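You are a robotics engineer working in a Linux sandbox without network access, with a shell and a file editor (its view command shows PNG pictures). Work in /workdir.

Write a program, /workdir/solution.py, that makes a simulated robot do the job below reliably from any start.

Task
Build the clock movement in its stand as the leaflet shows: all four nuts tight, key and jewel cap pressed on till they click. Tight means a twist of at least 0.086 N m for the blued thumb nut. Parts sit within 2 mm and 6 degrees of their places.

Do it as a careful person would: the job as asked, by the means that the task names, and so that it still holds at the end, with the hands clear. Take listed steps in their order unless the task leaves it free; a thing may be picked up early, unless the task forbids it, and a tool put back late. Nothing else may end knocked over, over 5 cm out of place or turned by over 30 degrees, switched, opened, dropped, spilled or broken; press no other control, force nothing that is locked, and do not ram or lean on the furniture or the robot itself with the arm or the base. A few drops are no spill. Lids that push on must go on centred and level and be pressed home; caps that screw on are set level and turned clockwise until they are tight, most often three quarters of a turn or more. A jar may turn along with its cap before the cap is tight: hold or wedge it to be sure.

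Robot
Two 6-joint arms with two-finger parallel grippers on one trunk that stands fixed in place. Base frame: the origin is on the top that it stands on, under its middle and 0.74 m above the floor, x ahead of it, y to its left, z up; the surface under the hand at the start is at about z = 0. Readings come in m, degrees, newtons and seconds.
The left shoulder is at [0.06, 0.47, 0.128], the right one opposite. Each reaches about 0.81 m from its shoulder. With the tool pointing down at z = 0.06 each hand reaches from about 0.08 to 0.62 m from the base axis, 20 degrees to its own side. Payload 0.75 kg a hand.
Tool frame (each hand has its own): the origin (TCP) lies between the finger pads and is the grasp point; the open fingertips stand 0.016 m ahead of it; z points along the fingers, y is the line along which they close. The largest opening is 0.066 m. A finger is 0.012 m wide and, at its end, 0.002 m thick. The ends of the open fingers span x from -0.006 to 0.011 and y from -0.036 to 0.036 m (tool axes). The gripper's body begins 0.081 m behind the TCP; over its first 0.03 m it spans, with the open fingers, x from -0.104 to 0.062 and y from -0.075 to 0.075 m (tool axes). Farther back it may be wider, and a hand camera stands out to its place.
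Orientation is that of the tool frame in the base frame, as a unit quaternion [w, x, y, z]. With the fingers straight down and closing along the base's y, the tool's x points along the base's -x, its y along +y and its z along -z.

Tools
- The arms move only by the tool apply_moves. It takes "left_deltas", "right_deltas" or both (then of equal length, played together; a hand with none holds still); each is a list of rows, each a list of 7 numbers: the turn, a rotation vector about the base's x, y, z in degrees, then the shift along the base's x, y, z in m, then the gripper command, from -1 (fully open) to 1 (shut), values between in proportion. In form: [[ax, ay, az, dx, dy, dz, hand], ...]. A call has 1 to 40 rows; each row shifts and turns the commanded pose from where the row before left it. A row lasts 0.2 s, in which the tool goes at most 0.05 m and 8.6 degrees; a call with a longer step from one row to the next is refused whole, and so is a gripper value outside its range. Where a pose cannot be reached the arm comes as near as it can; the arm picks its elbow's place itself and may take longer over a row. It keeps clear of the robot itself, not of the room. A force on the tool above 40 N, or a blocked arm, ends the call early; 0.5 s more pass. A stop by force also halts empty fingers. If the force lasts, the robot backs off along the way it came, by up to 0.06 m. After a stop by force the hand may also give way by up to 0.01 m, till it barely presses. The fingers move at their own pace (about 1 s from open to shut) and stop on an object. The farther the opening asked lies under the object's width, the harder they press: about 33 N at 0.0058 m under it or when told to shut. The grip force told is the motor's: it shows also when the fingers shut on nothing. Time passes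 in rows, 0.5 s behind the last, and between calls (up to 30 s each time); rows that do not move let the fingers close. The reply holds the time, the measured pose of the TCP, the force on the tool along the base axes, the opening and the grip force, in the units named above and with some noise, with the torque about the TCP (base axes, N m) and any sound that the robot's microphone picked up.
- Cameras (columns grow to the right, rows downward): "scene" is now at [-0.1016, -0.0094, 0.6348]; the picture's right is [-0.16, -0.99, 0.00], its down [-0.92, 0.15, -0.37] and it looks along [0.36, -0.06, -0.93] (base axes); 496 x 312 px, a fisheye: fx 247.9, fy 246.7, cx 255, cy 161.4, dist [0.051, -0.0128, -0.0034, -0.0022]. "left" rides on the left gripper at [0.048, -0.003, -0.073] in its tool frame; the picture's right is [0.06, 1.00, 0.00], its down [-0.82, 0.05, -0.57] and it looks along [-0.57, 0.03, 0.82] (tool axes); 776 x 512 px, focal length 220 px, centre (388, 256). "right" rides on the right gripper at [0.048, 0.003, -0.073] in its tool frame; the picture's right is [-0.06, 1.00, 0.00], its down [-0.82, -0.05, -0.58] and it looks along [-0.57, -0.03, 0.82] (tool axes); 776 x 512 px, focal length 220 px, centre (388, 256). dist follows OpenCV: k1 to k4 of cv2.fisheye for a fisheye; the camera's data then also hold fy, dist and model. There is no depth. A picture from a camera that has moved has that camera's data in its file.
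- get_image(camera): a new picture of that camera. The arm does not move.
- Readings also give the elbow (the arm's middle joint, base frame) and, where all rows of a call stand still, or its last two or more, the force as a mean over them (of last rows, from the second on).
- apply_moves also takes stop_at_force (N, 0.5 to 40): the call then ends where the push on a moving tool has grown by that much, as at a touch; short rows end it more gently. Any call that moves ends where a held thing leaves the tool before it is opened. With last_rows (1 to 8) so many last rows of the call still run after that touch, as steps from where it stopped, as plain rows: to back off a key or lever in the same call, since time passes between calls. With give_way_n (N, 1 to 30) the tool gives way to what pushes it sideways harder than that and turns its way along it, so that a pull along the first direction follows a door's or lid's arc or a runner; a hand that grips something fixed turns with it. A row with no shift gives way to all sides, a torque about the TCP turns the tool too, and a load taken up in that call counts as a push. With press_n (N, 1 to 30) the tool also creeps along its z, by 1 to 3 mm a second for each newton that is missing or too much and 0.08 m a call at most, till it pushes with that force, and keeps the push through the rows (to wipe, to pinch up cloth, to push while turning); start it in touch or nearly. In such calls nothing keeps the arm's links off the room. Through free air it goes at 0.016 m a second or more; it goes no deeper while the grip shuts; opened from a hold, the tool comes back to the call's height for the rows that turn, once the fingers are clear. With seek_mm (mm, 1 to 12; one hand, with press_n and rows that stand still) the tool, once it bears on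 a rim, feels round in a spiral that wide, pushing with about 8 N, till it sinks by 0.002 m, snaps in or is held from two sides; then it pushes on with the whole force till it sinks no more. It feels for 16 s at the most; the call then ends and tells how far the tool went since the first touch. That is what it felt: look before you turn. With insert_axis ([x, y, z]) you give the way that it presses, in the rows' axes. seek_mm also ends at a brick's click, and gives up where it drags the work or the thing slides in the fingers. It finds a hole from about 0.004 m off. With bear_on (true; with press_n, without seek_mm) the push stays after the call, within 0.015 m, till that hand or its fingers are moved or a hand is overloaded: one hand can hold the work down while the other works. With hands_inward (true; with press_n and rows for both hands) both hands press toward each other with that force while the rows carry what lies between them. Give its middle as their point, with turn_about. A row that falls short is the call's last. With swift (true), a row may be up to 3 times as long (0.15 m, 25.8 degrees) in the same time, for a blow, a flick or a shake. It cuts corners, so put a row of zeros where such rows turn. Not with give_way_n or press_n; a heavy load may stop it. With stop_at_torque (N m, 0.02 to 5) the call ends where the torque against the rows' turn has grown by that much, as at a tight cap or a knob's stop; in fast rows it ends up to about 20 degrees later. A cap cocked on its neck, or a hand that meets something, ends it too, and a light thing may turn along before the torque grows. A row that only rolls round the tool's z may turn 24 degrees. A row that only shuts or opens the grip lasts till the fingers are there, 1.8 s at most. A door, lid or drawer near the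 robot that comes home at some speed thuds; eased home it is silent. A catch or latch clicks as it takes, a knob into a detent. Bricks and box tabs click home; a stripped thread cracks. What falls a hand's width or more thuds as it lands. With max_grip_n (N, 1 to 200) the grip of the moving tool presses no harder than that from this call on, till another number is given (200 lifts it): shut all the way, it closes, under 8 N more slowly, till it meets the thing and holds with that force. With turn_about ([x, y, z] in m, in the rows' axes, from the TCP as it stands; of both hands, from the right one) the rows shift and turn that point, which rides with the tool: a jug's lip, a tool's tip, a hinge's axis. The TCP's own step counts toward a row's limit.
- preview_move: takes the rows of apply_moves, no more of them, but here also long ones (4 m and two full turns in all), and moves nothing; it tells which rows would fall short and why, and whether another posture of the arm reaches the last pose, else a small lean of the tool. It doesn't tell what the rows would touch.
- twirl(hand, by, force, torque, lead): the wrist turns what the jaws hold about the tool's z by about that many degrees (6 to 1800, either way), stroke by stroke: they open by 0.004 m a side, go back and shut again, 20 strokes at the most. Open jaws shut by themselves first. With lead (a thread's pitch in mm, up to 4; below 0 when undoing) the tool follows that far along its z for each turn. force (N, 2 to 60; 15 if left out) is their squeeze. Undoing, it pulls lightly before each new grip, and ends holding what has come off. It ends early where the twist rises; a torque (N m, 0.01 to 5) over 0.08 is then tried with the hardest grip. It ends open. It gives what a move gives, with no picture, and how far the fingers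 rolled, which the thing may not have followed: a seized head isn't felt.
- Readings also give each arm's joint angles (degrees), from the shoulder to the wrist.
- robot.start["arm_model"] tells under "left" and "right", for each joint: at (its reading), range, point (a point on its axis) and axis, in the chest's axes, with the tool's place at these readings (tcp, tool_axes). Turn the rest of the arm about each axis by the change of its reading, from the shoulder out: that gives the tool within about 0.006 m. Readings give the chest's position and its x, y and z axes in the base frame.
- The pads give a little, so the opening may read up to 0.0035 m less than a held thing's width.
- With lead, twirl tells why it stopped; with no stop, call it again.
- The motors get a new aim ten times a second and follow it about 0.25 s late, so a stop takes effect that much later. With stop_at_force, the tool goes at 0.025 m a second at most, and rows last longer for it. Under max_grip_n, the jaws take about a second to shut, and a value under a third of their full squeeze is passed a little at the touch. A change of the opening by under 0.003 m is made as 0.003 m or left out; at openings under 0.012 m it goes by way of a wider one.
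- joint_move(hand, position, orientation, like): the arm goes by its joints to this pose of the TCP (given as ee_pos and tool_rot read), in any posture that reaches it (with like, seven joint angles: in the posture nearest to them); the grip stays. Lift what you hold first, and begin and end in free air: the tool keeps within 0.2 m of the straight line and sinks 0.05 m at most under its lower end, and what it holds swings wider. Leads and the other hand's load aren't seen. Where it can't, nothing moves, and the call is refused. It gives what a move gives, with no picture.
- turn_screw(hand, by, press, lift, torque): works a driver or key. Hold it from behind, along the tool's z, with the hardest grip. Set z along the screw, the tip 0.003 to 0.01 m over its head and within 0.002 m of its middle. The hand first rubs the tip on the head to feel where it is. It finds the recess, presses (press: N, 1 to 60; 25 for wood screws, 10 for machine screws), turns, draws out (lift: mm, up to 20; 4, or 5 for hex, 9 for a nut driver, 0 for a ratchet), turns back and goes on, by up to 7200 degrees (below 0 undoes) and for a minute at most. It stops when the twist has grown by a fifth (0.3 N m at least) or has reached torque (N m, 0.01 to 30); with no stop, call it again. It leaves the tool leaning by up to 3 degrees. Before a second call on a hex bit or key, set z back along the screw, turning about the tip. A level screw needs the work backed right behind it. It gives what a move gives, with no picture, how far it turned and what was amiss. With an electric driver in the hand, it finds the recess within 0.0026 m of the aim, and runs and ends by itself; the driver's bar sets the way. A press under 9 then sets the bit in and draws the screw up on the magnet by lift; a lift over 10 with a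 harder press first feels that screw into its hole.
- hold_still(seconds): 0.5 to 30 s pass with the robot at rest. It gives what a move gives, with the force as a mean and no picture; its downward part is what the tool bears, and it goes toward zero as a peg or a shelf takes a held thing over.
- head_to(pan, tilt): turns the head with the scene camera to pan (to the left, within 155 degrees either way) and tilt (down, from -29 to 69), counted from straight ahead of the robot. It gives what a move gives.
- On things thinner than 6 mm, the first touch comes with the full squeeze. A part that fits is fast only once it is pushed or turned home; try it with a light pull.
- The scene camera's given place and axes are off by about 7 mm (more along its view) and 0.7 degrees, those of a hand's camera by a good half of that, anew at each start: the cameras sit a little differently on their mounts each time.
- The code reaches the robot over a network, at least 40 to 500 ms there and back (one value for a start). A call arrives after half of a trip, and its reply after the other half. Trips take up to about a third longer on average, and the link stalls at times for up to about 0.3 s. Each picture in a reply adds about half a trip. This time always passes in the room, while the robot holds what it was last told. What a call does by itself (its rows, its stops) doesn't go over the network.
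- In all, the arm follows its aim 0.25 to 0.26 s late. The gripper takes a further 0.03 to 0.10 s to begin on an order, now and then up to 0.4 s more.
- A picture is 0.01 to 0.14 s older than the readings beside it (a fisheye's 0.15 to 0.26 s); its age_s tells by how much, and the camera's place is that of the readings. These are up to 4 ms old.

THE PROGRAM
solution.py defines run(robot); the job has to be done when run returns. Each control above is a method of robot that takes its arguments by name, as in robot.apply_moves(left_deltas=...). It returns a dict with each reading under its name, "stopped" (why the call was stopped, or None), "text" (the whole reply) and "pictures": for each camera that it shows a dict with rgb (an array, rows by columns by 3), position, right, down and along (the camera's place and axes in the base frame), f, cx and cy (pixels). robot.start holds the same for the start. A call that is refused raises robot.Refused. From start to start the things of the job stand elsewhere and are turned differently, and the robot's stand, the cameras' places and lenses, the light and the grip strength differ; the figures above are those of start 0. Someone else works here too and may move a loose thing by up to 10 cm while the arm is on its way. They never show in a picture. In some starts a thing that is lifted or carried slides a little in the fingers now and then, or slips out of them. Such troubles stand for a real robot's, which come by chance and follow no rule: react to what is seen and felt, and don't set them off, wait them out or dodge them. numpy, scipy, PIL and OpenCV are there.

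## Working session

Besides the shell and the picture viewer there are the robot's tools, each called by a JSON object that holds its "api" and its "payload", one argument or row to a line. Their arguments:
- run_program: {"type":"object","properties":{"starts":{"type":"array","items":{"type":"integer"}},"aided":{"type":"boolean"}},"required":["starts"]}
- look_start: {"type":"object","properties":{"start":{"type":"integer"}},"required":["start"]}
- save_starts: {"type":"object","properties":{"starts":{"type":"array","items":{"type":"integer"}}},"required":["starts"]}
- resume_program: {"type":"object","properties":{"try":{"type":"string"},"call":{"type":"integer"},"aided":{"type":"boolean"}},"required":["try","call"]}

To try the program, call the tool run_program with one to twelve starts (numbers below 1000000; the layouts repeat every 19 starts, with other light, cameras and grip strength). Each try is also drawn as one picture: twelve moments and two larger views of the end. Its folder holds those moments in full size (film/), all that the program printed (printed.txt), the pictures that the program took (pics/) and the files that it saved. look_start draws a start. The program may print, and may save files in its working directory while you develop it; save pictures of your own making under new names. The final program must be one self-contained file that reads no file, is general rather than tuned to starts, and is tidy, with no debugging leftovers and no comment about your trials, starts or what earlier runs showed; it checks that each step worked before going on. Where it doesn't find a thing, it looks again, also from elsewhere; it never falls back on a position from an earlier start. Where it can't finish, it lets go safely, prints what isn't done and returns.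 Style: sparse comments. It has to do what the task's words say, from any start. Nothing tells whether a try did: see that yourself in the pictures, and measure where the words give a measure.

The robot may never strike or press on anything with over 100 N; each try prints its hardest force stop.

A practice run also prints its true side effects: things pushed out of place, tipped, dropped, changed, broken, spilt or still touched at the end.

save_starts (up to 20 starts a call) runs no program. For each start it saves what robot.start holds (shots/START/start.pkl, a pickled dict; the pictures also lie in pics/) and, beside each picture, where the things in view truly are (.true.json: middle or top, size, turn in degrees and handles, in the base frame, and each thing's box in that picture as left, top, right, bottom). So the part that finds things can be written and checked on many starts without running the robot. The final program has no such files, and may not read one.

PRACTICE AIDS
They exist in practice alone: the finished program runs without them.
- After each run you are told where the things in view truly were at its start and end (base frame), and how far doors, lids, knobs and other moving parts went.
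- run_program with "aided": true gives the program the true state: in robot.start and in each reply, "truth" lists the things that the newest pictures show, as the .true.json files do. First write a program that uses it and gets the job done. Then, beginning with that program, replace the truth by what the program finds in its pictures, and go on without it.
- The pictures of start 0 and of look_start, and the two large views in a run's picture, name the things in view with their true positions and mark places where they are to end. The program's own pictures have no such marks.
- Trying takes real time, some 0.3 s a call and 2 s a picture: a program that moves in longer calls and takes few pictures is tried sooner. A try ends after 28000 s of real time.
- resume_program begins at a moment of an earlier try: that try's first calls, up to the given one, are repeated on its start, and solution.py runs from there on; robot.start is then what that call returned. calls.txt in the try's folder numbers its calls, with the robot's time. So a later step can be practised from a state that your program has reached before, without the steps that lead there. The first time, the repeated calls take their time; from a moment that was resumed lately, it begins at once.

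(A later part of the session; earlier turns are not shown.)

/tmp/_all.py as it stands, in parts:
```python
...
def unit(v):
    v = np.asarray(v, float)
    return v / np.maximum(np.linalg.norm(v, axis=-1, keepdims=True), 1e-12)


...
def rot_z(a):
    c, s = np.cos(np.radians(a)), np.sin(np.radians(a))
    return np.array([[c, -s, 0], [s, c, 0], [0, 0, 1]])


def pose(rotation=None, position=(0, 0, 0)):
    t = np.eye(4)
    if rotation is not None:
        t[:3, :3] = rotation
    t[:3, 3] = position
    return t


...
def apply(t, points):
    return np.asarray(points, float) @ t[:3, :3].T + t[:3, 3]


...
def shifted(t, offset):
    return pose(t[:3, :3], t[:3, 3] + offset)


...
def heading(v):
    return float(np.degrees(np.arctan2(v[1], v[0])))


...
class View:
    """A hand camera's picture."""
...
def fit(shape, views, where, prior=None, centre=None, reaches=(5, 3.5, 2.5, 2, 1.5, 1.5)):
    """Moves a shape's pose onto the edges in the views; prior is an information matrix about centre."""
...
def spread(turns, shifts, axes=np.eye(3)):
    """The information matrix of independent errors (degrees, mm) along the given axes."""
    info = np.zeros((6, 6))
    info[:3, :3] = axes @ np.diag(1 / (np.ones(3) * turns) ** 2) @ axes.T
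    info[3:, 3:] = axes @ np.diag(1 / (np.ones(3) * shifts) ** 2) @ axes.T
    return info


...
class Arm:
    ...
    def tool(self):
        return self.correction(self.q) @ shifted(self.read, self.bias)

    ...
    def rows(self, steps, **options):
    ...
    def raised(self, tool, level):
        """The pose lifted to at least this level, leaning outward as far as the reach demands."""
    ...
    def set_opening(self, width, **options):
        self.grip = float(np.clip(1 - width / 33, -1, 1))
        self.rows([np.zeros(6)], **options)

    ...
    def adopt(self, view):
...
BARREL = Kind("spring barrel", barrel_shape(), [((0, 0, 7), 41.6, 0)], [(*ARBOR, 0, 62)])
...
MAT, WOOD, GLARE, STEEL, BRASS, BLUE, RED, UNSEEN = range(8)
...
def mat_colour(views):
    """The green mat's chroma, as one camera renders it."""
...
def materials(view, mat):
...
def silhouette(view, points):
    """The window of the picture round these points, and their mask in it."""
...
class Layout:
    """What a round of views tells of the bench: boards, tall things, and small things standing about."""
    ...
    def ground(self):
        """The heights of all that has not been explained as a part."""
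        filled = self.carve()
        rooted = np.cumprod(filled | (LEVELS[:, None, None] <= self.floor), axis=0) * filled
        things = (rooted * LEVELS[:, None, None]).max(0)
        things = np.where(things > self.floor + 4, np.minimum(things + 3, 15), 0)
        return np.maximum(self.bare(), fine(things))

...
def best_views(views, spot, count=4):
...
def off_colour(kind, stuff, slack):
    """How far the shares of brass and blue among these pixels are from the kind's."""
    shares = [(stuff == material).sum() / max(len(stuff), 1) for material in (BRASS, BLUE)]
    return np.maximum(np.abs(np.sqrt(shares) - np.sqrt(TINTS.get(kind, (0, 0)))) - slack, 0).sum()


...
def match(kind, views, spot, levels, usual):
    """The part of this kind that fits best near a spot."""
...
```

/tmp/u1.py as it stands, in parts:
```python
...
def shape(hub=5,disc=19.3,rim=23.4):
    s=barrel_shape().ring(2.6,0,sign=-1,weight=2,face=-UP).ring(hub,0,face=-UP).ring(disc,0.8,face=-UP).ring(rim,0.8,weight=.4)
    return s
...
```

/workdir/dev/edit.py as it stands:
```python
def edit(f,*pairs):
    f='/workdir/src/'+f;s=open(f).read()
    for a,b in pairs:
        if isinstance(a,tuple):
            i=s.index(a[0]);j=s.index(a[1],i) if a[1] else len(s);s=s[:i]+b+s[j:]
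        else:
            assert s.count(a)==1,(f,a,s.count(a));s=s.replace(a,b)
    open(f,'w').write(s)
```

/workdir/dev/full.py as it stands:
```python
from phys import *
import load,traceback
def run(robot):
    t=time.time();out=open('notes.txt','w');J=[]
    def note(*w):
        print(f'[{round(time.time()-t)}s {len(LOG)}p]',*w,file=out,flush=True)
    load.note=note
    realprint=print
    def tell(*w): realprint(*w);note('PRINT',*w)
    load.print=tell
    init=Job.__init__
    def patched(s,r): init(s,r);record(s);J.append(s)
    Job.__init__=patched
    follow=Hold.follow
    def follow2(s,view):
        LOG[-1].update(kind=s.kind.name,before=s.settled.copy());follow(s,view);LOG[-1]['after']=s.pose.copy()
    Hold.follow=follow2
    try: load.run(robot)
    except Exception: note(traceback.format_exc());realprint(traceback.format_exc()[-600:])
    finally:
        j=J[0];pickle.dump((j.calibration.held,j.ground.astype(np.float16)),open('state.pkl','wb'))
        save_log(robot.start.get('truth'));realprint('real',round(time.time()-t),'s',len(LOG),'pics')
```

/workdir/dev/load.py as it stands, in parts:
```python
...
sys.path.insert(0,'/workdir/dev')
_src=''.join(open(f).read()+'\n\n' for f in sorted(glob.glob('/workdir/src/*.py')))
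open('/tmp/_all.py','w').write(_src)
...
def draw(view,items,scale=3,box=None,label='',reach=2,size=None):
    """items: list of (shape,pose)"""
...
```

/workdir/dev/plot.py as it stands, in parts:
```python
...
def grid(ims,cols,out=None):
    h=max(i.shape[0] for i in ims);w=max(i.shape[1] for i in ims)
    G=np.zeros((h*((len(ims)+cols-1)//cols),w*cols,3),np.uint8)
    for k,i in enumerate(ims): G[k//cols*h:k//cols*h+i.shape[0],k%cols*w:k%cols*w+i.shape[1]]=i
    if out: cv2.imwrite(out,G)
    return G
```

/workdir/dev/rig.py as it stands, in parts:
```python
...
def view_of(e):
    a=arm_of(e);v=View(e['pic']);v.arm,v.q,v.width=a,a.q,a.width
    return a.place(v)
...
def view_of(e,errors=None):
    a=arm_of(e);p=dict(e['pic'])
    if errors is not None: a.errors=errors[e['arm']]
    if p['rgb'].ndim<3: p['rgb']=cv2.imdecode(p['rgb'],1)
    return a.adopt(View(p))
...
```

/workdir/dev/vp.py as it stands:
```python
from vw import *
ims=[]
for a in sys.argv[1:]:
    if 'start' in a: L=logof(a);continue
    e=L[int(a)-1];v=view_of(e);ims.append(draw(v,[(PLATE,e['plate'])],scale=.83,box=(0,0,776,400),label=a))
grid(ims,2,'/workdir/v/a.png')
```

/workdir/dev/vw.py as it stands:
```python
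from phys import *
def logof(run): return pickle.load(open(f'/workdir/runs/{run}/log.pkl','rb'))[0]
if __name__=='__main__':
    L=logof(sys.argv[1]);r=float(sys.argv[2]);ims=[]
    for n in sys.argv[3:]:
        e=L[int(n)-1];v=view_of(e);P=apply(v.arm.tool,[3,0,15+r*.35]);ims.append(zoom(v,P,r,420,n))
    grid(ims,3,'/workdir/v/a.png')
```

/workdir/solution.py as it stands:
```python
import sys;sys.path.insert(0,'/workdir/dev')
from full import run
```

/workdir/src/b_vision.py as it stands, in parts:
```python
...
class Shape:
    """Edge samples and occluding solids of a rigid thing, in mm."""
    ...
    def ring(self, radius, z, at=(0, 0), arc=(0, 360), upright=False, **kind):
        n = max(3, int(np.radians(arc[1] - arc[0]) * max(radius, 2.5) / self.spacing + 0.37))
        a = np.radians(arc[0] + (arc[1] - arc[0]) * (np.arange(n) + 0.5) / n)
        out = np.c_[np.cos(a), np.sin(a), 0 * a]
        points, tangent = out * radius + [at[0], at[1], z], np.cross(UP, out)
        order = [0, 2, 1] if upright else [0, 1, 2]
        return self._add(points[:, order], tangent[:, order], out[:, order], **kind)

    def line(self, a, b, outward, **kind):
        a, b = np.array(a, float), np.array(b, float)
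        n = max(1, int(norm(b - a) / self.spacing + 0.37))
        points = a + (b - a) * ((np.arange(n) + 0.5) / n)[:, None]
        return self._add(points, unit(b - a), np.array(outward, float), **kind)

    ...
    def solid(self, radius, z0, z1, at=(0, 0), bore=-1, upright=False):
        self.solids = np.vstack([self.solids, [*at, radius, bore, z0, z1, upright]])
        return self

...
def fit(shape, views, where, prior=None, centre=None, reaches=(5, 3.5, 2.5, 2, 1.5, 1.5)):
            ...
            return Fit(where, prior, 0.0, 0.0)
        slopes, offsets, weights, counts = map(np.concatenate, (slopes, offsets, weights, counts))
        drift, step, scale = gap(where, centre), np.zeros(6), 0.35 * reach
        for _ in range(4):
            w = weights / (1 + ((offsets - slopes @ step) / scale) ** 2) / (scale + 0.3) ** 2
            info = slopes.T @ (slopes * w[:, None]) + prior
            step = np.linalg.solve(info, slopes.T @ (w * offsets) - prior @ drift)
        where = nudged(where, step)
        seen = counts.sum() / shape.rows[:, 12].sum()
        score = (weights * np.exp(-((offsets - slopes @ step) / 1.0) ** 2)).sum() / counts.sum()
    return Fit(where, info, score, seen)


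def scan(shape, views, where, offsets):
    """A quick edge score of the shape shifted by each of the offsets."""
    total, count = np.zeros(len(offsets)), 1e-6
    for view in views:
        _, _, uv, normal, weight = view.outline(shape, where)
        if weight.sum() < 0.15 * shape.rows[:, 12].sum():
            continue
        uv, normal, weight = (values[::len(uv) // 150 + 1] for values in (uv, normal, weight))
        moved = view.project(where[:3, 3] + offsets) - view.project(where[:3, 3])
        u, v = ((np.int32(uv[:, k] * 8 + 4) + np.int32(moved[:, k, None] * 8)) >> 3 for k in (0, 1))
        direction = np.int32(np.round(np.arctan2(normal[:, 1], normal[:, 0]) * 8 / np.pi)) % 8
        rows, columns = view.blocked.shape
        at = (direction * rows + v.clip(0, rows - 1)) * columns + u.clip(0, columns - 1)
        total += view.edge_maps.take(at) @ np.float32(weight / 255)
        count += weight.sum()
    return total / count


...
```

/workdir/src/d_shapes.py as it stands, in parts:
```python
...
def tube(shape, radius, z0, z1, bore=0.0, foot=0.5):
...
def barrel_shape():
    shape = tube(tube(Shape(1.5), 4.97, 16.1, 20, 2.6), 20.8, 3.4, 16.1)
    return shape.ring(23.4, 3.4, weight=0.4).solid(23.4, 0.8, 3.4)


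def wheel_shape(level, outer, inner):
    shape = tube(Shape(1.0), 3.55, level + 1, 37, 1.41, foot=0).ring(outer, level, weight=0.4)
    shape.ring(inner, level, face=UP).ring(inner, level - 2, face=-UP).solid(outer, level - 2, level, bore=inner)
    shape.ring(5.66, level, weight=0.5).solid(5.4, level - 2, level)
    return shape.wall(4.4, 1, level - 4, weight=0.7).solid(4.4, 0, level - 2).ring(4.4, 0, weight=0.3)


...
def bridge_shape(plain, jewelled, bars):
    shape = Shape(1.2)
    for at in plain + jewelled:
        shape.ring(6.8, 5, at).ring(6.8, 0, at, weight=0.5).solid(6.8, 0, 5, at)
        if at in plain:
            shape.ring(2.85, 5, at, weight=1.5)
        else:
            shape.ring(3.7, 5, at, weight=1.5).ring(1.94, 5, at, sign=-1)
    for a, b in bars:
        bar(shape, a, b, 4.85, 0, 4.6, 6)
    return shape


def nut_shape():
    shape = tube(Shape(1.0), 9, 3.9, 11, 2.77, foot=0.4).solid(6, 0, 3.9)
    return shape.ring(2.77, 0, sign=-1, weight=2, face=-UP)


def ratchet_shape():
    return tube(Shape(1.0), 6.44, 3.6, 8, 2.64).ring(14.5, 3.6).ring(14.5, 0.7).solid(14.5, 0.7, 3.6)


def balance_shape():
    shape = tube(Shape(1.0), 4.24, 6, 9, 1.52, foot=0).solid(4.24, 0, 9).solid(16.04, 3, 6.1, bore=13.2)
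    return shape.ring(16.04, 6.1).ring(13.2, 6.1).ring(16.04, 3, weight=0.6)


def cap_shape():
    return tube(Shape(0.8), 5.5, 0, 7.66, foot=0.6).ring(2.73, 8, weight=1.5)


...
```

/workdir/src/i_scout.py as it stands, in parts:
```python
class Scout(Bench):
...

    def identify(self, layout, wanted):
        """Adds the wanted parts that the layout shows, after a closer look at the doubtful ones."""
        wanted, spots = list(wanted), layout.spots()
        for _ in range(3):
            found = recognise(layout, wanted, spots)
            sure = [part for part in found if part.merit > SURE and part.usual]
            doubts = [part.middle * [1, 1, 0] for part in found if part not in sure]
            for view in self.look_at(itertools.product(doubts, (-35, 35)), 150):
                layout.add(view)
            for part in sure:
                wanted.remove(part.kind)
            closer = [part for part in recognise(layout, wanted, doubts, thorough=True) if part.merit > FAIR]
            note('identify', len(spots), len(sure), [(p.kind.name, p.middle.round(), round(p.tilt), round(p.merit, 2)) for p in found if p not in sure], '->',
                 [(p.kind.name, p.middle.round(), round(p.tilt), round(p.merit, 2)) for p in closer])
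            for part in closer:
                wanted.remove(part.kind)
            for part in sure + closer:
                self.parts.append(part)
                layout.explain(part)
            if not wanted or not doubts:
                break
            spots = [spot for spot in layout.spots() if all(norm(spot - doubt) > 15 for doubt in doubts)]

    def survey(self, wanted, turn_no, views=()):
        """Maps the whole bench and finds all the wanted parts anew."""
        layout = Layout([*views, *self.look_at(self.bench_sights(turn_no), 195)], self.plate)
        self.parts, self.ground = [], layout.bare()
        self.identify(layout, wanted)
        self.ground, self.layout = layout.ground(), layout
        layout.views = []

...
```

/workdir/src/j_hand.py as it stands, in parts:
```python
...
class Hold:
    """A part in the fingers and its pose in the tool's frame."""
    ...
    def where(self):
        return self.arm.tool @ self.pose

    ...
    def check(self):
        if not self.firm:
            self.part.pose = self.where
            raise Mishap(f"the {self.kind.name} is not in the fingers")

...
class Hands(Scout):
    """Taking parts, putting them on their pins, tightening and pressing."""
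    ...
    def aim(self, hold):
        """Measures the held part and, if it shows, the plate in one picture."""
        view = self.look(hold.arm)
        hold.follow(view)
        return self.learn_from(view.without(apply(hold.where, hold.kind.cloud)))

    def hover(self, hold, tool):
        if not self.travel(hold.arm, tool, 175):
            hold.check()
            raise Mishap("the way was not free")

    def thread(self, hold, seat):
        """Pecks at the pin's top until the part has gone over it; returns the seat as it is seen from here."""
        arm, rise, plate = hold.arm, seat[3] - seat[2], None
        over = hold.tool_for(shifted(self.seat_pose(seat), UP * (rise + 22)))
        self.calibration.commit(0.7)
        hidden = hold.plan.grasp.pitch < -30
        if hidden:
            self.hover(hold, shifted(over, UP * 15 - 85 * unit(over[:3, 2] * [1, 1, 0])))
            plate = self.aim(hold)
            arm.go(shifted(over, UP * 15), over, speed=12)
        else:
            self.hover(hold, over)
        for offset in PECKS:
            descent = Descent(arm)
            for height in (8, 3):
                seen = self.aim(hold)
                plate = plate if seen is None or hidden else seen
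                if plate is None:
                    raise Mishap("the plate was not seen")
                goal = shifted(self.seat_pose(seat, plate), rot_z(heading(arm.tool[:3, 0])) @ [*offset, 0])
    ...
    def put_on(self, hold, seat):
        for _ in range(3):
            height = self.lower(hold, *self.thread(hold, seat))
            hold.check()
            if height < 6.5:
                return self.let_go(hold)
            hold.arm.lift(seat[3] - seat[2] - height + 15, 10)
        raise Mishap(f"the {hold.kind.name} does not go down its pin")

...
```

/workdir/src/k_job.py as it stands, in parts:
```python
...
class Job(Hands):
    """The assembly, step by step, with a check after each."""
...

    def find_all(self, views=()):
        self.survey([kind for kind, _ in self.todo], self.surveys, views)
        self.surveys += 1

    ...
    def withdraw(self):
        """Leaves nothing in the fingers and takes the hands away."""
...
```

```bash
cd /workdir/dev; cat > /tmp/u2.py <<'E'
import sys;sys.path.insert(0,'/workdir/dev')
from vw import *
import load
L=logof('029_start13')
V=[view_of(e) for e in L[62:75]]
cal=[view_of(e) for e in L[6:24]]
mats={n:mat_colour([v for v in cal if v.arm.name==n]) for n in('left','right')}
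for v in V: v.arm.mat=mats[v.arm.name]
lay=Layout(V,L[70]['plate'])
spot=np.array([140,-99,0.])
views=best_views(lay.views,spot)
part=match(BARREL,views,spot,{0.},False)
print(part.middle,part.tilt,part.merit)
ims=[]
for view in views:
    found = fit(part.kind.shape, [view], part.pose, spread(0.3, (2, 2, 0.5)), reaches=(3.5, 2.5, 1.5, 1.5))
    window, mask = silhouette(view, apply(found.pose, part.kind.cloud))
    odd, inner = view.odd[window], (mask > 0) & (view.materials[window] != UNSEEN)
    outer = (cv2.dilate(mask, np.ones((13, 13))) > cv2.dilate(mask, np.ones((7, 7)))) & (view.trust[window] > 0)
    st=view.materials[window][inner]
    print(round(found.score,2),round(found.seen,2),'spill',odd[outer].sum() / (outer.sum() + 5),'fill',odd[inner].mean(),'col',off_colour(part.kind,st,.17),np.bincount(st,minlength=8)/len(st))
    ims.append(draw(view,[(BARREL.shape,found.pose)],size=380))
grid(ims,4,'/workdir/v/a.png')
E
timeout 300 python -u /tmp/u2.py
```

```text
[141.2  -98.68  11.41] 172.0967893217421 0.3119765354673729
0.55 0.13 spill 0.28825910931174087 fill 0.9994149480766418 col 0.007269422665644759 [0.   0.23 0.03 0.31 0.3  0.   0.13 0.  ]
0.44 0.05 spill 0.14476789929189615 fill 0.9951890034364261 col 0.0 [0.   0.31 0.04 0.27 0.27 0.   0.1  0.  ]
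0.7 0.13 spill 0.00944386149003148 fill 0.9822045152722444 col 0.05707247018673042 [0.02 0.05 0.   0.52 0.36 0.   0.05 0.  ]
0.48 0.21 spill 0.0011587485515643105 fill 0.9983142279163857 col 0.08818316678011581 [0.   0.05 0.   0.49 0.4  0.   0.05 0.  ]
```

View /workdir/v/a.png

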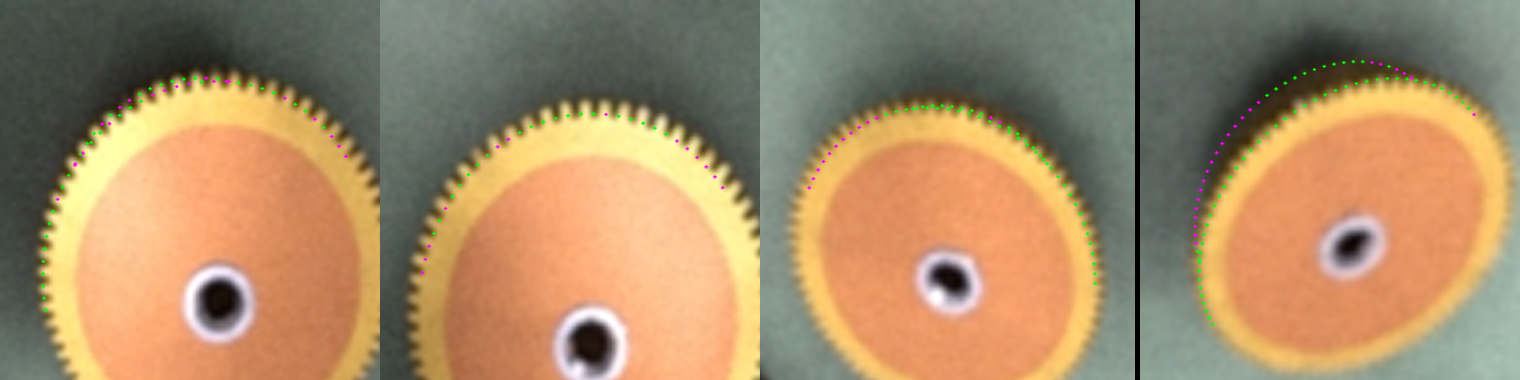

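```bash
cd /workdir/dev; python - <<'E'
from edit import edit
edit('b_vision.py',
('''    def line(self, a, b, outward, **kind):''','''    def underside(self, bore, *rings, at=(0, 0)):
        """The bore and the rings (radius, z) that show only from below."""
        for radius, z in rings:
            self.ring(radius, z, at, face=-UP)
        return self.ring(bore, 0, at, sign=-1, weight=2, face=-UP)

    @property
    def total(self):
        return self.rows[self.rows[:, 15] >= 0, 12].sum()

    def line(self, a, b, outward, **kind):'''),
('seen = counts.sum() / shape.rows[:, 12].sum()','seen = counts.sum() / shape.total'),
('if weight.sum() < 0.15 * shape.rows[:, 12].sum():','if weight.sum() < 0.15 * shape.total:'))
edit('d_shapes.py',
('return shape.ring(23.4, 3.4, weight=0.4).solid(23.4, 0.8, 3.4)','return shape.ring(23.4, 3.4, weight=0.4).solid(23.4, 0.8, 3.4).underside(2.6, (5, 0), (19.6, 0.8))'),
('''    shape.ring(inner, level, face=UP).ring(inner, level - 2, face=-UP).solid(outer, level - 2, level, bore=inner)
''','''    shape.ring(inner, level, face=UP).underside(1.41, (inner, level - 2)).solid(outer, level - 2, level, bore=inner)
'''),
('''            shape.ring(2.85, 5, at, weight=1.5)
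''','''            shape.ring(2.85, 5, at, weight=1.5).underside(2.6, at=at)
'''),
('''.ring(1.94, 5, at, sign=-1)
''','''.ring(1.94, 5, at, sign=-1).underside(1.7, at=at)
'''),
('''    shape = tube(Shape(1.0), 9, 3.9, 11, 2.77, foot=0.4).solid(6, 0, 3.9)
    return shape.ring(2.77, 0, sign=-1, weight=2, face=-UP)
''','''    return tube(Shape(1.0), 9, 3.9, 11, 2.77, foot=0.4).solid(6, 0, 3.9).underside(2.77)
'''),
('''    return tube(Shape(1.0), 6.44, 3.6, 8, 2.64).ring(14.5, 3.6).ring(14.5, 0.7).solid(14.5, 0.7, 3.6)
''','''    return tube(Shape(1.0), 6.44, 3.6, 8, 2.64).ring(14.5, 3.6).ring(14.5, 0.7).solid(14.5, 0.7, 3.6).underside(2.64)
'''),
('''.ring(16.04, 3, weight=0.6)
''','''.ring(16.04, 3, weight=0.6).underside(1.52, (13.2, 3), (4.24, 0))
'''),
('.ring(2.73, 8, weight=1.5)','.ring(2.73, 8, weight=1.5).underside(1.5)'),
)
E
timeout 300 python -u /tmp/u2.py
```

```text
[139.68 -99.08  10.58] 177.55106380408358 0.4662256876638515
0.62 0.62 spill 0.21434327155519742 fill 1.0 col 0.02746971468526735 [0.   0.22 0.03 0.3  0.33 0.   0.13 0.  ]
0.61 0.57 spill 0.021143304620203602 fill 1.0 col 0.0 [0.   0.31 0.04 0.26 0.29 0.   0.1  0.  ]
0.6 0.68 spill 0.0 fill 1.0 col 0.08172029993773053 [0.   0.05 0.   0.51 0.39 0.   0.05 0.  ]
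0.64 0.7 spill 0.0011587485515643105 fill 1.0 col 0.09688077062183229 [0.   0.06 0.   0.48 0.41 0.   0.05 0.  ]
```

```bash
cd /workdir; python dev/vp.py 029_start1 200 201 202; grep -n -B6 -A6 "plate was not seen" runs/029_start1/notes.txt | cut -c1-200
```

```text
480-[1389s 198p]    sight 0.63 [ 0.6  0.1  0.2  0.7 -0.1 -0.6]
481-[1390s 199p]    sight 0.61 [-0.8 -0.7 -0.   0.1 -0.1  0. ]
482-[1392s 199p]    reach [0.1 0.1 0.1 0.3 0.2 0.3] -1.2
483-[1395s 200p]    follow 0.06 0.48 [-1.6 -8.6 -0.4] [ 0.5  0.3 -1.5] [0.31 0.43 0.43 0.34 0.35 0.47 0.47 0.48 0.37]
484-[1400s 201p]    follow 0 0.62 [0.1 0.3 0.1] [ 0.3  0.  -0.6] [0.62 0.62 0.62 0.62 0.63 0.62 0.63 0.63]
485-[1402s 202p]    follow 0 0.63 [ 0.2 -0.2  0.2] [-0.  -0.1  0. ] [0.63 0.63 0.63 0.63 0.64 0.63 0.65 0.66]
486:[1402s 202p] PRINT Trying again: the plate was not seen.
487-[1408s 203p]    follow 0 0.51 [-0.2  0.1  0.1] [-0.1  0.  -0. ] [0.51 0.49 0.51 0.51 0.52 0.53 0.52 0.54]
488-[1412s 203p]    lower [-0.9 -8.6  1.2] 0.1 [-1.2 -0.9  4.3]
489-[1413s 203p]    lower [-0.2 -6.   0.2] -0.3 [-0.5 -1.6  3.9]
490-[1427s 209p] identify 8 1 [] -> []
491-[1430s 210p] winding key at [151.  39.   6.] tilt 91 right 90 -62 cost 8.0 direct
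492-[1433s 211p]    sight 0.68 [-5.6 -9.3  0.4 -0.2  0.1  3. ]
```

View /workdir/v/a.png

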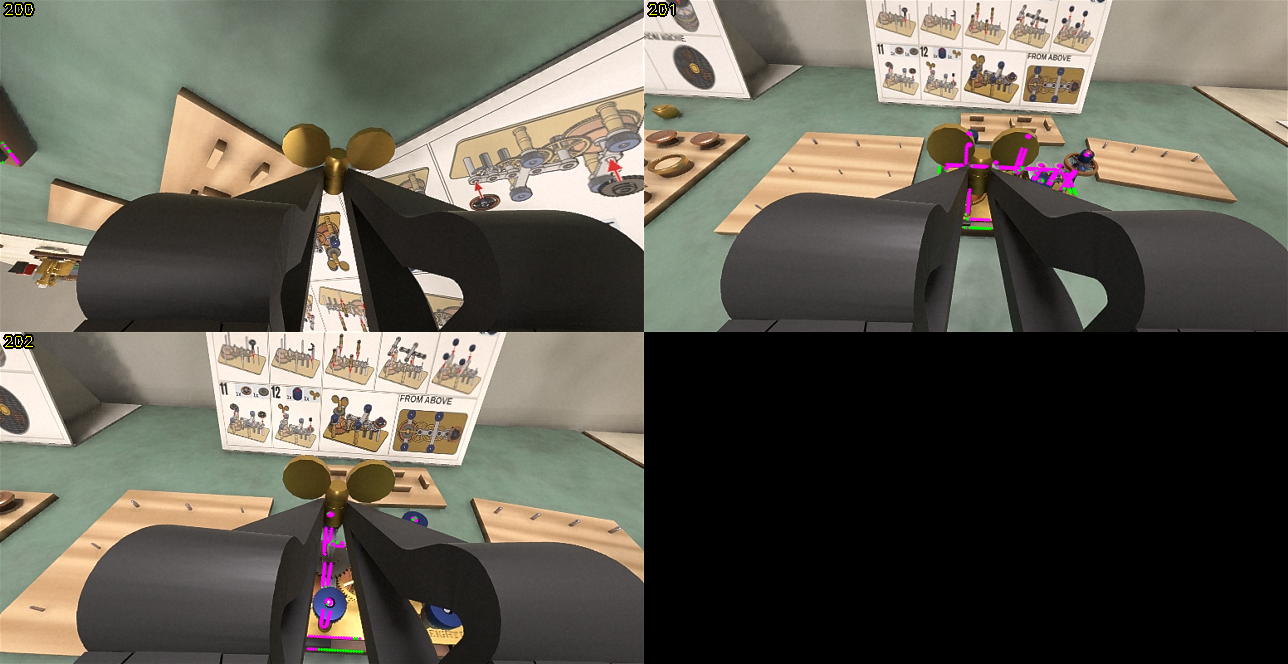

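```bash
cd /workdir/dev; python - <<'E'
from edit import edit
edit('j_hand.py',
('''        if hidden:
            self.hover(hold, shifted(over, UP * 15 - 85 * unit(over[:3, 2] * [1, 1, 0])))
            plate = self.aim(hold)
''','''        if hidden:
            for standoff in ((-85, 0, 15), (-115, 55, 15), (-115, -55, 15)):
                if plate is None:
                    self.hover(hold, shifted(over, rot_z(heading(over[:3, 2])) @ standoff))
                    plate = self.aim(hold)
'''))
edit('i_scout.py',
('def identify(self, layout, wanted):','def identify(self, layout, wanted, bar=FAIR):'),
('thorough=True) if part.merit > FAIR]','thorough=True) if part.merit > bar]'),
('def survey(self, wanted, turn_no, views=()):','def survey(self, wanted, turn_no, views, bar):'),
('''        self.identify(layout, wanted)
        self.ground''','''        self.identify(layout, wanted, bar)
        self.ground'''))
edit('k_job.py',
('''    def find_all(self, views=()):
        self.survey([kind for kind, _ in self.todo], self.surveys, views)''','''    def find_all(self, views=(), bar=FAIR):
        self.survey([kind for kind, _ in self.todo], self.surveys, views, bar)'''),
('''        for _ in range(3):
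            if any(part.kind is kind for part in self.parts):
                return
            self.find_all()
''','''        for bar in (FAIR, FAIR - 0.05, FAIR - 0.1):
            if any(part.kind is kind for part in self.parts):
                return
            self.find_all(bar=bar)
'''))
E
cat > /workdir/dev/harness.py <<'E'


import pickle, time, traceback
np.set_printoptions(precision=2, suppress=True, linewidth=200)
LOG, MOVES = [], []
_run = run


def run(robot):
    global note, print
    import builtins
    t = time.time(); out = open('notes.txt', 'w'); J = []
    def note(*w):
        builtins.print(f'[{round(time.time()-t)}s {len(LOG)}p {len(MOVES)}m]', *w, file=out, flush=True)
    def print(*w):
        builtins.print(*w); note('PRINT', *w)
    init = Job.__init__
    def patched(s, r):
        init(s, r); J.append(s)
    Job.__init__ = patched
    def look(s):
        b = J[0]; r = s.robot.get_image(camera=s.name); p = dict(r['pictures'][s.name])
        v = s.adopt(View(p)); p['rgb'] = cv2.imencode('.png', p['rgb'][:400])[1]
        LOG.append(dict(tag='', arm=s.name, pic=p, truth=r.get('truth'), plate=b.plate.copy(), state={a.name: dict(q=a.q, read=a.read, width=a.width, errors=a.errors.copy()) for a in b.arms}))
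        return v
    Arm.look = look
    call = Arm.call
    def call2(s, control, **k):
        call(s, control, **k)
        rows = np.array(k.get(s.name + '_deltas', [[0] * 7]))
        MOVES.append(dict(arm=s.name, pic=len(LOG), n=len(rows), step=rows.sum(0)[:6] * [1, 1, 1, 1e3, 1e3, 1e3], grip=s.grip, tool=s.tool, q=s.q, width=s.width, force=s.force, torque=s.torque, stopped=s.stopped))
        if s.stopped and 'twist' not in str(s.stopped) and 'torque' not in str(s.stopped): note('   STOPPED', s.name, str(s.stopped)[:90], s.tool[:3, 3].round(), s.force)
    Arm.call = call2
    follow = Hold.follow
    def follow2(s, view):
        LOG[-1].update(kind=s.kind.name, before=s.settled.copy()); follow(s, view); LOG[-1]['after'] = s.pose.copy()
    Hold.follow = follow2
    #EXTRA
    try: _run(robot)
    except Exception:
        note(traceback.format_exc()); builtins.print(traceback.format_exc()[-600:])
    finally:
        j = J[0]; pickle.dump((j.calibration.held, j.ground.astype(np.float16)), open('state.pkl', 'wb'))
        pickle.dump((LOG, robot.start.get('truth')), open('log.pkl', 'wb')); pickle.dump(MOVES, open('moves.pkl', 'wb'))
        builtins.print('real', round(time.time() - t), 's', len(LOG), 'pics')
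E
cat > /workdir/dev/chaos.py <<'E'
    import os
    key = int(os.getcwd().split('start')[-1]); rng = np.random.default_rng(key)
    victims = [k for i, k in enumerate(ORDER) if (i + key) % 3 == 0]
    pick, install = Hands.pick, Job.install
    def pick2(s, part, plan):
        hold = pick(s, part, plan)
        if part.kind in victims:
            victims.remove(part.kind); a = hold.arm
            a.go(a.raised(a.tool, rng.uniform(90, 150)))
            a.line(shifted(a.tool, unit((s.plate[:3, 3] - a.tool[:3, 3]) * [1, 1, 0]) * rng.uniform(0, 30)))
            note('CHAOS drop', part.kind.name, hold.where[:3, 3].round())
            a.set_opening(min(a.width + 8, 66)); a.set_opening(0); hold.check()
        return hold
    def install2(s, kind, seat):
        try: install(s, kind, seat)
        except Unfinished as e:
            print('SKIPPED', e); s.withdraw(); s.hold = None
    Hands.pick, Job.install = pick2, install2
E
cat > /workdir/dev/build.py <<'E'
import glob,sys,ast,re
src='\n\n'.join(open(f).read() for f in sorted(glob.glob('/workdir/src/*.py')))
mode=sys.argv[1]
if mode=='final':
    lines=src.split('\n');drop=set()
    for n in ast.walk(ast.parse(src)):
        if isinstance(n,ast.Expr) and isinstance(n.value,ast.Call) and getattr(n.value.func,'id','')=='note': drop|=set(range(n.lineno-1,n.end_lineno))
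        if isinstance(n,ast.FunctionDef) and n.name=='note': drop|=set(range(n.lineno-1,n.end_lineno+2))
    src='\n'.join(l for i,l in enumerate(lines) if i not in drop)
else:
    h=open('/workdir/dev/harness.py').read()
    src+=h.replace('    #EXTRA\n',open(f'/workdir/dev/{mode}.py').read() if mode!='dev' else '')
compile(src,'solution.py','exec');open('/workdir/solution.py','w').write(src);print(mode,src.count('\n'),'lines')
E
cd /workdir; python dev/build.py final && python -c "import solution"; python dev/build.py chaos && python dev/build.py dev; du -sh runs; df -h . | tail -1
```

```text
final 2270 lines
chaos 2351 lines
dev 2333 lines
5.1G	runs
/dev/vda        252G  6.6G   75G   9% /
```

{"api": "run_program", "payload": {
  "starts": [0,9,15,16,17,18],
  "aided": true
}}

```text
start 0: the program ran to its end; ended at 3061 s after 1839 calls; force stops 0; side effects: none; picture: runs/032_start0/film.png
truly, at the start (base frame, m): spring barrel middle [0.487, 0.16, 0.01], turned 86.0 degrees; large clock wheel middle [0.081, 0.137, 0.019], turned 92.0 degrees; medium clock wheel middle [0.212, 0.08, 0.019], turned -45.0 degrees; small clock wheel middle [0.243, 0.143, 0.027], turned -128.0 degrees; escape wheel middle [0.115, 0.019, 0.019], turned -104.0 degrees; pallet anchor middle [0.247, 0.266, 0.027], turned -11.0 degrees; brass pillar middle [0.362, -0.071, 0.019], turned 58.0 degrees; brass pillar middle [0.385, -0.147, 0.019], turned -130.0 degrees; brass pillar middle [0.215, -0.227, 0.019], turned -177.0 degrees; straight bridge middle [0.454, 0.028, 0.02], turned -92.0 degrees; cross bridge middle [0.451, -0.069, 0.021], turned -92.0 degrees; ratchet wheel middle [0.361, 0.172, 0.012], turned 174.0 degrees; balance wheel middle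 [0.473, 0.326, 0.005], turned 71.0 degrees; blued thumb nut middle [0.286, -0.208, 0.014], turned 103.0 degrees; blued thumb nut middle [0.287, -0.268, 0.014], turned 71.0 degrees; blued thumb nut middle [0.323, -0.23, 0.014], turned 120.0 degrees
truly, at the end (base frame, m): spring barrel middle [0.29, 0.05, 0.034], turned 177.0 degrees; large clock wheel middle [0.29, 0.022, 0.043], turned 109.0 degrees; medium clock wheel middle [0.29, -0.003, 0.043], turned -33.0 degrees; small clock wheel middle [0.29, -0.025, 0.043], turned -128.0 degrees; escape wheel middle [0.29, -0.044, 0.043], turned -97.0 degrees; pallet anchor middle [0.29, -0.058, 0.043], turned -91.0 degrees; brass pillar middle [0.257, -0.014, 0.043], turned -172.0 degrees; brass pillar middle [0.323, -0.014, 0.043], turned 178.0 degrees; straight bridge middle [0.29, 0.05, 0.064], turned -90.0 degrees; cross bridge middle [0.29, -0.021, 0.064], turned -90.0 degrees; ratchet wheel middle [0.291, 0.05, 0.071], turned -157.0 degrees; balance wheel middle [0.29, -0.063, 0.071], turned -5.0 degrees; blued thumb nut middle [0.323, -0.014, 0.072], turned 179.0 degrees; blued thumb nut middle [0.257, 0.05, 0.072], turned 46.0 degrees; blued thumb nut middle [0.323, 0.05, 0.072], turned 76.0 degrees; blued thumb nut middle [0.257, -0.014, 0.072], turned 140.0 degrees
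Trying again: the ratchet wheel is not in the fingers.
Trying again: the winding key is not in the fingers.
The movement is built.
real 1780 s 213 pics

start 9: the program ran to its end; ended at 3780 s after 2021 calls; force stops 0; side effects: none; picture: runs/032_start9/film.png
truly, at the start (base frame, m): spring barrel middle [0.105, -0.025, 0.01], turned 119.0 degrees; large clock wheel middle [0.413, 0.103, 0.019], turned -91.0 degrees; medium clock wheel middle [0.069, 0.066, 0.019], turned 76.0 degrees; small clock wheel middle [0.279, 0.267, 0.019], turned -2.0 degrees; escape wheel middle [0.21, 0.262, 0.019], turned 122.0 degrees; pallet anchor middle [0.143, -0.149, 0.019], turned -178.0 degrees; brass pillar middle [0.233, -0.275, 0.027], turned 69.0 degrees; brass pillar middle [0.367, -0.287, 0.019], turned 39.0 degrees; brass pillar middle [0.454, -0.129, 0.019], turned -146.0 degrees; brass pillar middle [0.311, -0.416, 0.019], turned 93.0 degrees; straight bridge middle [0.366, -0.062, 0.02], turned -91.0 degrees; cross bridge middle [0.364, -0.159, 0.021], turned -91.0 degrees; ratchet wheel middle [0.305, 0.084, 0.012], turned -144.0 degrees; balance wheel middle [0.195, 0.089, 0.013], turned 19.0 degrees; blued thumb nut middle [0.364, -0.328, 0.006], turned -84.0 degrees; blued thumb nut middle [0.197, -0.248, 0.014], turned 6.0 degrees
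truly, at the end (base frame, m): spring barrel middle [0.24, -0.05, 0.034], turned 90.0 degrees; large clock wheel middle [0.24, -0.078, 0.043], turned -136.0 degrees; medium clock wheel middle [0.24, -0.103, 0.043], turned 2.0 degrees; small clock wheel middle [0.24, -0.125, 0.043], turned -20.0 degrees; pallet anchor middle [0.24, -0.158, 0.043], turned -91.0 degrees; brass pillar middle [0.207, -0.114, 0.043], turned 99.0 degrees; brass pillar middle [0.207, -0.05, 0.043], turned 77.0 degrees; brass pillar middle [0.273, -0.051, 0.043], turned 103.0 degrees; straight bridge middle [0.24, -0.051, 0.064], turned -90.0 degrees; cross bridge middle [0.239, -0.121, 0.064], turned -90.0 degrees; ratchet wheel middle [0.24, -0.05, 0.071], turned -113.0 degrees; balance wheel middle [0.239, -0.163, 0.071], turned 6.0 degrees; blued thumb nut middle [0.207, -0.05, 0.072], turned 12.0 degrees; blued thumb nut middle [0.207, -0.114, 0.072], turned -48.0 degrees; winding key middle [0.24, -0.05, 0.091], turned -89.0 degrees; jewel cap middle [0.24, -0.163, 0.081], turned 50.0 degrees
Trying again: the spring barrel is not in the fingers.
Trying again: the escape wheel is not in the fingers.
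Trying again: the escape wheel is not in the fingers.
Trying again: the way was not free.
The movement is built.
real 2057 s 258 pics

start 15: the program ran to its end; ended at 2836 s after 2007 calls; force stops 0; side effects: none; picture: runs/032_start15/film.png
truly, at the start (base frame, m): spring barrel middle [0.493, 0.233, 0.01], turned -147.0 degrees; large clock wheel middle [0.071, 0.2, 0.019], turned 176.0 degrees; medium clock wheel middle [0.243, 0.282, 0.027], turned -140.0 degrees; small clock wheel middle [0.242, 0.168, 0.027], turned -62.0 degrees; escape wheel middle [0.174, -0.014, 0.019], turned -88.0 degrees; brass pillar middle [0.471, -0.245, 0.019], turned 151.0 degrees; brass pillar middle [0.389, -0.271, 0.019], turned 115.0 degrees; brass pillar middle [0.421, -0.146, 0.019], turned -22.0 degrees; brass pillar middle [0.355, -0.359, 0.019], turned -76.0 degrees; straight bridge middle [0.44, 0.038, 0.02], turned -93.0 degrees; cross bridge middle [0.435, -0.059, 0.021], turned -93.0 degrees; ratchet wheel middle [0.357, -0.065, 0.004], turned -2.0 degrees; balance wheel middle [0.177, 0.198, 0.005], turned -120.0 degrees; blued thumb nut middle [0.072, -0.325, 0.006], turned -7.0 degrees; blued thumb nut middle [0.28, -0.379, 0.006], turned 150.0 degrees; blued thumb nut middle [0.184, -0.076, 0.006], turned -85.0 degrees
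truly, at the end (base frame, m): spring barrel middle [0.29, 0.05, 0.034], turned -117.0 degrees; large clock wheel middle [0.29, 0.022, 0.043], turned -170.0 degrees; medium clock wheel middle [0.29, -0.003, 0.043], turned -157.0 degrees; brass pillar middle [0.257, 0.05, 0.043], turned 171.0 degrees; brass pillar middle [0.257, -0.013, 0.043], turned 144.0 degrees; brass pillar middle [0.323, 0.049, 0.043], turned -53.0 degrees; straight bridge middle [0.29, 0.05, 0.064], turned -91.0 degrees; cross bridge middle [0.29, -0.021, 0.064], turned -90.0 degrees; ratchet wheel middle [0.29, 0.05, 0.071], turned -147.0 degrees; balance wheel middle [0.29, -0.063, 0.071], turned -164.0 degrees; blued thumb nut middle [0.323, -0.014, 0.072], turned 143.0 degrees; blued thumb nut middle [0.257, -0.014, 0.072], turned 128.0 degrees; blued thumb nut middle [0.257, 0.05, 0.072], turned -113.0 degrees; blued thumb nut middle [0.323, 0.05, 0.072], turned -130.0 degrees; winding key middle [0.29, 0.05, 0.091], turned 90.0 degrees; jewel cap middle [0.29, -0.063, 0.081], turned -90.0 degrees
Trying again: the fingers did not get down beside the thumb nut.
Trying again: the fingers did not get down beside the thumb nut.
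The movement is built.
real 1625 s 210 pics

start 16: the program ran to its end; ended at 3216 s after 2066 calls; force stops 0; side effects: none; picture: runs/032_start16/film.png
truly, at the start (base frame, m): spring barrel middle [0.48, 0.173, 0.01], turned -80.0 degrees; large clock wheel middle [0.345, 0.052, 0.027], turned 155.0 degrees; medium clock wheel middle [0.153, 0.266, 0.019], turned -140.0 degrees; small clock wheel middle [0.104, 0.002, 0.019], turned 142.0 degrees; escape wheel middle [0.166, -0.17, 0.019], turned 19.0 degrees; pallet anchor middle [0.473, 0.085, 0.019], turned 53.0 degrees; brass pillar middle [0.208, -0.229, 0.019], turned 154.0 degrees; brass pillar middle [0.375, -0.241, 0.019], turned 157.0 degrees; brass pillar middle [0.337, -0.384, 0.027], turned -47.0 degrees; brass pillar middle [0.48, -0.308, 0.019], turned -94.0 degrees; straight bridge middle [0.423, -0.059, 0.02], turned -98.0 degrees; cross bridge middle [0.409, -0.155, 0.021], turned -98.0 degrees; ratchet wheel middle [0.174, -0.082, 0.004], turned -52.0 degrees; balance wheel middle [0.483, 0.031, 0.005], turned 110.0 degrees; blued thumb nut middle [0.375, -0.28, 0.006], turned 58.0 degrees; blued thumb nut middle [0.37, -0.451, 0.006], turned -80.0 degrees
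truly, at the end (base frame, m): spring barrel middle [0.29, -0.05, 0.034], turned -109.0 degrees; large clock wheel middle [0.29, -0.078, 0.043], turned -179.0 degrees; medium clock wheel middle [0.29, -0.102, 0.043], turned -126.0 degrees; small clock wheel middle [0.29, -0.124, 0.043], turned 77.0 degrees; escape wheel middle [0.29, -0.143, 0.043], turned 63.0 degrees; pallet anchor middle [0.29, -0.158, 0.043], turned -91.0 degrees; brass pillar middle [0.323, -0.113, 0.043], turned 169.0 degrees; brass pillar middle [0.257, -0.05, 0.043], turned -8.0 degrees; brass pillar middle [0.257, -0.114, 0.043], turned -52.0 degrees; straight bridge middle [0.29, -0.05, 0.064], turned -90.0 degrees; cross bridge middle [0.29, -0.12, 0.064], turned -90.0 degrees; ratchet wheel middle [0.29, -0.05, 0.071], turned -37.0 degrees; balance wheel middle [0.29, -0.162, 0.071], turned 81.0 degrees; blued thumb nut middle [0.257, -0.05, 0.072], turned 39.0 degrees; blued thumb nut middle [0.257, -0.113, 0.072], turned -73.0 degrees; blued thumb nut middle [0.323, -0.05, 0.072], turned 165.0 degrees
Trying again: the spring barrel is not where it was.
The movement is built, but a winding key may not be home.
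real 1868 s 221 pics

start 17: the program ran to its end; ended at 2662 s after 1891 calls; force stops 0; side effects: none; picture: runs/032_start17/film.png
truly, at the start (base frame, m): spring barrel middle [0.503, 0.327, 0.01], turned 106.0 degrees; large clock wheel middle [0.192, -0.004, 0.019], turned -96.0 degrees; medium clock wheel middle [0.409, 0.25, 0.027], turned 22.0 degrees; small clock wheel middle [0.489, 0.224, 0.019], turned 102.0 degrees; escape wheel middle [0.079, 0.051, 0.019], turned -147.0 degrees; pallet anchor middle [0.243, 0.215, 0.027], turned -131.0 degrees; brass pillar middle [0.411, -0.164, 0.019], turned -177.0 degrees; brass pillar middle [0.366, -0.212, 0.019], turned 119.0 degrees; brass pillar middle [0.318, -0.124, 0.019], turned -120.0 degrees; brass pillar middle [0.196, -0.245, 0.027], turned -139.0 degrees; straight bridge middle [0.452, 0.035, 0.02], turned -94.0 degrees; cross bridge middle [0.444, -0.061, 0.021], turned -94.0 degrees; ratchet wheel middle [0.287, 0.362, 0.004], turned -117.0 degrees; balance wheel middle [0.471, 0.11, 0.005], turned -11.0 degrees; blued thumb nut middle [0.309, -0.174, 0.006], turned 127.0 degrees; blued thumb nut middle [0.314, -0.403, 0.006], turned -97.0 degrees
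truly, at the end (base frame, m): spring barrel middle [0.29, 0.05, 0.034], turned 46.0 degrees; large clock wheel middle [0.29, 0.022, 0.043], turned -97.0 degrees; medium clock wheel middle [0.29, -0.003, 0.043], turned -5.0 degrees; brass pillar middle [0.257, 0.05, 0.043], turned -163.0 degrees; brass pillar middle [0.323, -0.013, 0.043], turned 132.0 degrees; brass pillar middle [0.323, 0.05, 0.043], turned 177.0 degrees; brass pillar middle [0.257, -0.014, 0.043], turned -128.0 degrees; straight bridge middle [0.29, 0.05, 0.064], turned -90.0 degrees; cross bridge middle [0.29, -0.021, 0.064], turned -90.0 degrees; ratchet wheel middle [0.29, 0.05, 0.071], turned -99.0 degrees; balance wheel middle [0.289, -0.062, 0.071], turned -27.0 degrees; blued thumb nut middle [0.257, -0.013, 0.072], turned 102.0 degrees; blued thumb nut middle [0.323, -0.014, 0.072], turned -61.0 degrees; blued thumb nut middle [0.323, 0.05, 0.072], turned -84.0 degrees; blued thumb nut middle [0.257, 0.05, 0.072], turned -81.0 degrees; winding key middle [0.29, 0.05, 0.091], turned 90.0 degrees
Trying again: the escape wheel is not where it was.
Trying again: the pillar is not where it was.
Trying again: the pillar is not where it was.
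Trying again: the ratchet wheel is not where it was.
The movement is built.
real 1575 s 225 pics

start 18: the program ran to its end; ended at 2992 s after 1968 calls; force stops 0; side effects: none; picture: runs/032_start18/film.png
truly, at the start (base frame, m): spring barrel middle [0.423, 0.336, 0.014], turned -169.0 degrees; large clock wheel middle [0.118, -0.011, 0.019], turned 165.0 degrees; medium clock wheel middle [0.307, 0.287, 0.027], turned -28.0 degrees; small clock wheel middle [0.375, 0.223, 0.027], turned 51.0 degrees; escape wheel middle [0.322, 0.216, 0.027], turned 27.0 degrees; pallet anchor middle [0.476, 0.126, 0.019], turned -92.0 degrees; brass pillar middle [0.391, -0.199, 0.019], turned -41.0 degrees; brass pillar middle [0.489, -0.21, 0.019], turned 38.0 degrees; brass pillar middle [0.378, -0.259, 0.019], turned -61.0 degrees; straight bridge middle [0.461, 0.046, 0.02], turned -101.0 degrees; cross bridge middle [0.442, -0.049, 0.021], turned -101.0 degrees; ratchet wheel middle [0.143, 0.118, 0.004], turned -119.0 degrees; balance wheel middle [0.166, 0.336, 0.005], turned -60.0 degrees; blued thumb nut middle [0.362, -0.338, 0.006], turned 106.0 degrees; blued thumb nut middle [0.377, -0.161, 0.006], turned -48.0 degrees; blued thumb nut middle [0.32, -0.154, 0.014], turned -51.0 degrees
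truly, at the end (base frame, m): spring barrel middle [0.29, 0.05, 0.034], turned 134.0 degrees; large clock wheel middle [0.29, 0.021, 0.043], turned 174.0 degrees; medium clock wheel middle [0.29, -0.003, 0.043], turned -58.0 degrees; small clock wheel middle [0.29, -0.025, 0.043], turned 38.0 degrees; escape wheel middle [0.29, -0.044, 0.043], turned 27.0 degrees; pallet anchor middle [0.29, -0.058, 0.043], turned -92.0 degrees; brass pillar middle [0.323, -0.014, 0.043], turned -27.0 degrees; brass pillar middle [0.256, -0.014, 0.043], turned 175.0 degrees; straight bridge middle [0.29, 0.05, 0.064], turned -90.0 degrees; cross bridge middle [0.29, -0.021, 0.064], turned -90.0 degrees; ratchet wheel middle [0.29, 0.05, 0.071], turned -68.0 degrees; balance wheel middle [0.29, -0.063, 0.071], turned 27.0 degrees; blued thumb nut middle [0.323, -0.014, 0.072], turned 82.0 degrees; blued thumb nut middle [0.257, 0.05, 0.072], turned -31.0 degrees; blued thumb nut middle [0.323, 0.05, 0.072], turned -50.0 degrees; blued thumb nut middle [0.257, -0.014, 0.072], turned -49.0 degrees
Trying again: the balance wheel is not where it was.
Trying again: the winding key is not in the fingers.
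Trying again: the winding key is not in the fingers.
The movement is built.
real 1698 s 235 pics
```

```bash
cd /workdir/runs; echo == 16; sed -n '/winding key at/,$p' 032_start16/notes.txt | grep -v "peck" | cut -c1-170 | head -60
```

```text
== 16
[1680s 201p 1669m] winding key at [354. 204.  14.] tilt 90 left 270 55 cost 8.8 direct
[1684s 202p 1672m]    sight 0.76 [-0.7 -0.5  0.3  0.1 -1.6  1.3]
[1686s 203p 1674m]    sight 0.72 [ 0.8  0.6 -0.1  0.1  0.3  0.1]
[1690s 203p 1680m]    reach [-0.2 -0.2 -0.1 -0.  -0.1 -0.5] 2.3
[1693s 204p 1683m]    follow 0 0.61 [ 0.1 -0.4 -0.6] [-1.4  0.1 -1. ] [0.61 0.57 0.52 0.62 0.65 0.61 0.63 0.61 0.62]
[1698s 205p 1685m]    follow 0.076 0.78 [-0.6 -2.1 -0.7] [-0.2 -0.2  0.4] [0.71 0.66 0.64 0.5  0.72 0.71 0.74 0.78 0.79]
[1705s 206p 1691m]    follow 0 0.79 [-0.1  0.4  0. ] [-0.1  0.1  0.1] [0.79 0.79 0.79 0.73 0.65 0.77 0.8  0.8  0.8 ]
[1716s 206p 1699m]    lower [0.  1.6 6.9] -0.7 [0.3 4.6 2.2]
[1718s 206p 1700m]    lower [0.3 1.3 2.4] 1.6 [-0.2 -2.9  4.5]
[1721s 206p 1701m]    lower [0.2 1.4 1.7] 3.3 [ 1.  -6.   6.2]
[1724s 206p 1702m]    lower [0.3 1.4 1.8] 5.3 [-0.6  2.   8.2]
[1727s 206p 1703m]    lower [0.5 1.5 1.7] 6.6 [-1.  -3.5  9.5]
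[1730s 206p 1704m]    lower [0.6 1.6 1.6] 7.9 [-1.  -0.6 10.8]
[1740s 207p 1710m]    inspect 0.59 0.71 [  0.2   0.3 174.1  -0.1   0.3   1.7] [0.59 0.59 0.55 0.34 0.33 0.26]
[1753s 209p 1728m]    reach [ 0.3 -0.1  0.   0.7  0.7  2.6] -5.2
[1760s 209p 1732m]    adjust 1.7 -5.9 [ 0.4  0.1  6.2 -0.2  0.5 -0.3]
[1766s 210p 1737m]    inspect 0.69 0.48 [ 0.5 -0.1  3.2 -0.1  0.4  2.2] [0.69 0.69 0.68 0.66 0.55 0.51]
[1776s 212p 1751m]    reach [ 0.2 -0.   0.1 -0.2 -0.7  0.4] -1.0
[1796s 212p 1761m]    adjust 2.2 3.2 [ 0.2 -0.2 -3.  -0.2 -0.1 -1.6]
[1803s 213p 1766m]    inspect 0.61 0.48 [ 0.7 -0.3  6.8 -0.1  0.3  0.8] [0.61 0.6  0.45 0.44 0.36 0.24]
[1814s 215p 1785m]    reach [ 0.1  0.1 -0.   0.1 -0.5  1.3] -1.8
[1821s 215p 1789m]    adjust 0.8 6.8 [-0.2 -0.1 -6.9 -0.  -0.1 -0.1]
[1826s 216p 1793m]    inspect 0.56 0.47 [ 0.4 -0.2  6.8 -0.1  0.1  0.4] [0.56 0.54 0.44 0.39 0.28 0.26]
[1834s 218p 1806m]    reach [ 0.3 -0.   0.1 -0.1  0.1  2.3] -0.8
[1841s 218p 1810m]    adjust 0.4 6.8 [-0.   0.2 -6.6  0.   0.4 -0.1]
[1847s 219p 1814m]    inspect 0.58 0.46 [ 0.7 -0.3  6.7 -0.   0.2  0.1] [0.58 0.57 0.56 0.43 0.41 0.29]
[1856s 221p 1832m]    reach [ 0.1 -0.1  0.   0.9 -0.   1.8] -1.5
[1863s 221p 1836m]    adjust 0.1 6.7 [-0.   0.1 -6.8  0.   0.4 -0.1]
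[1866s 221p 1840m] PRINT The movement is built, but a winding key may not be home.
```

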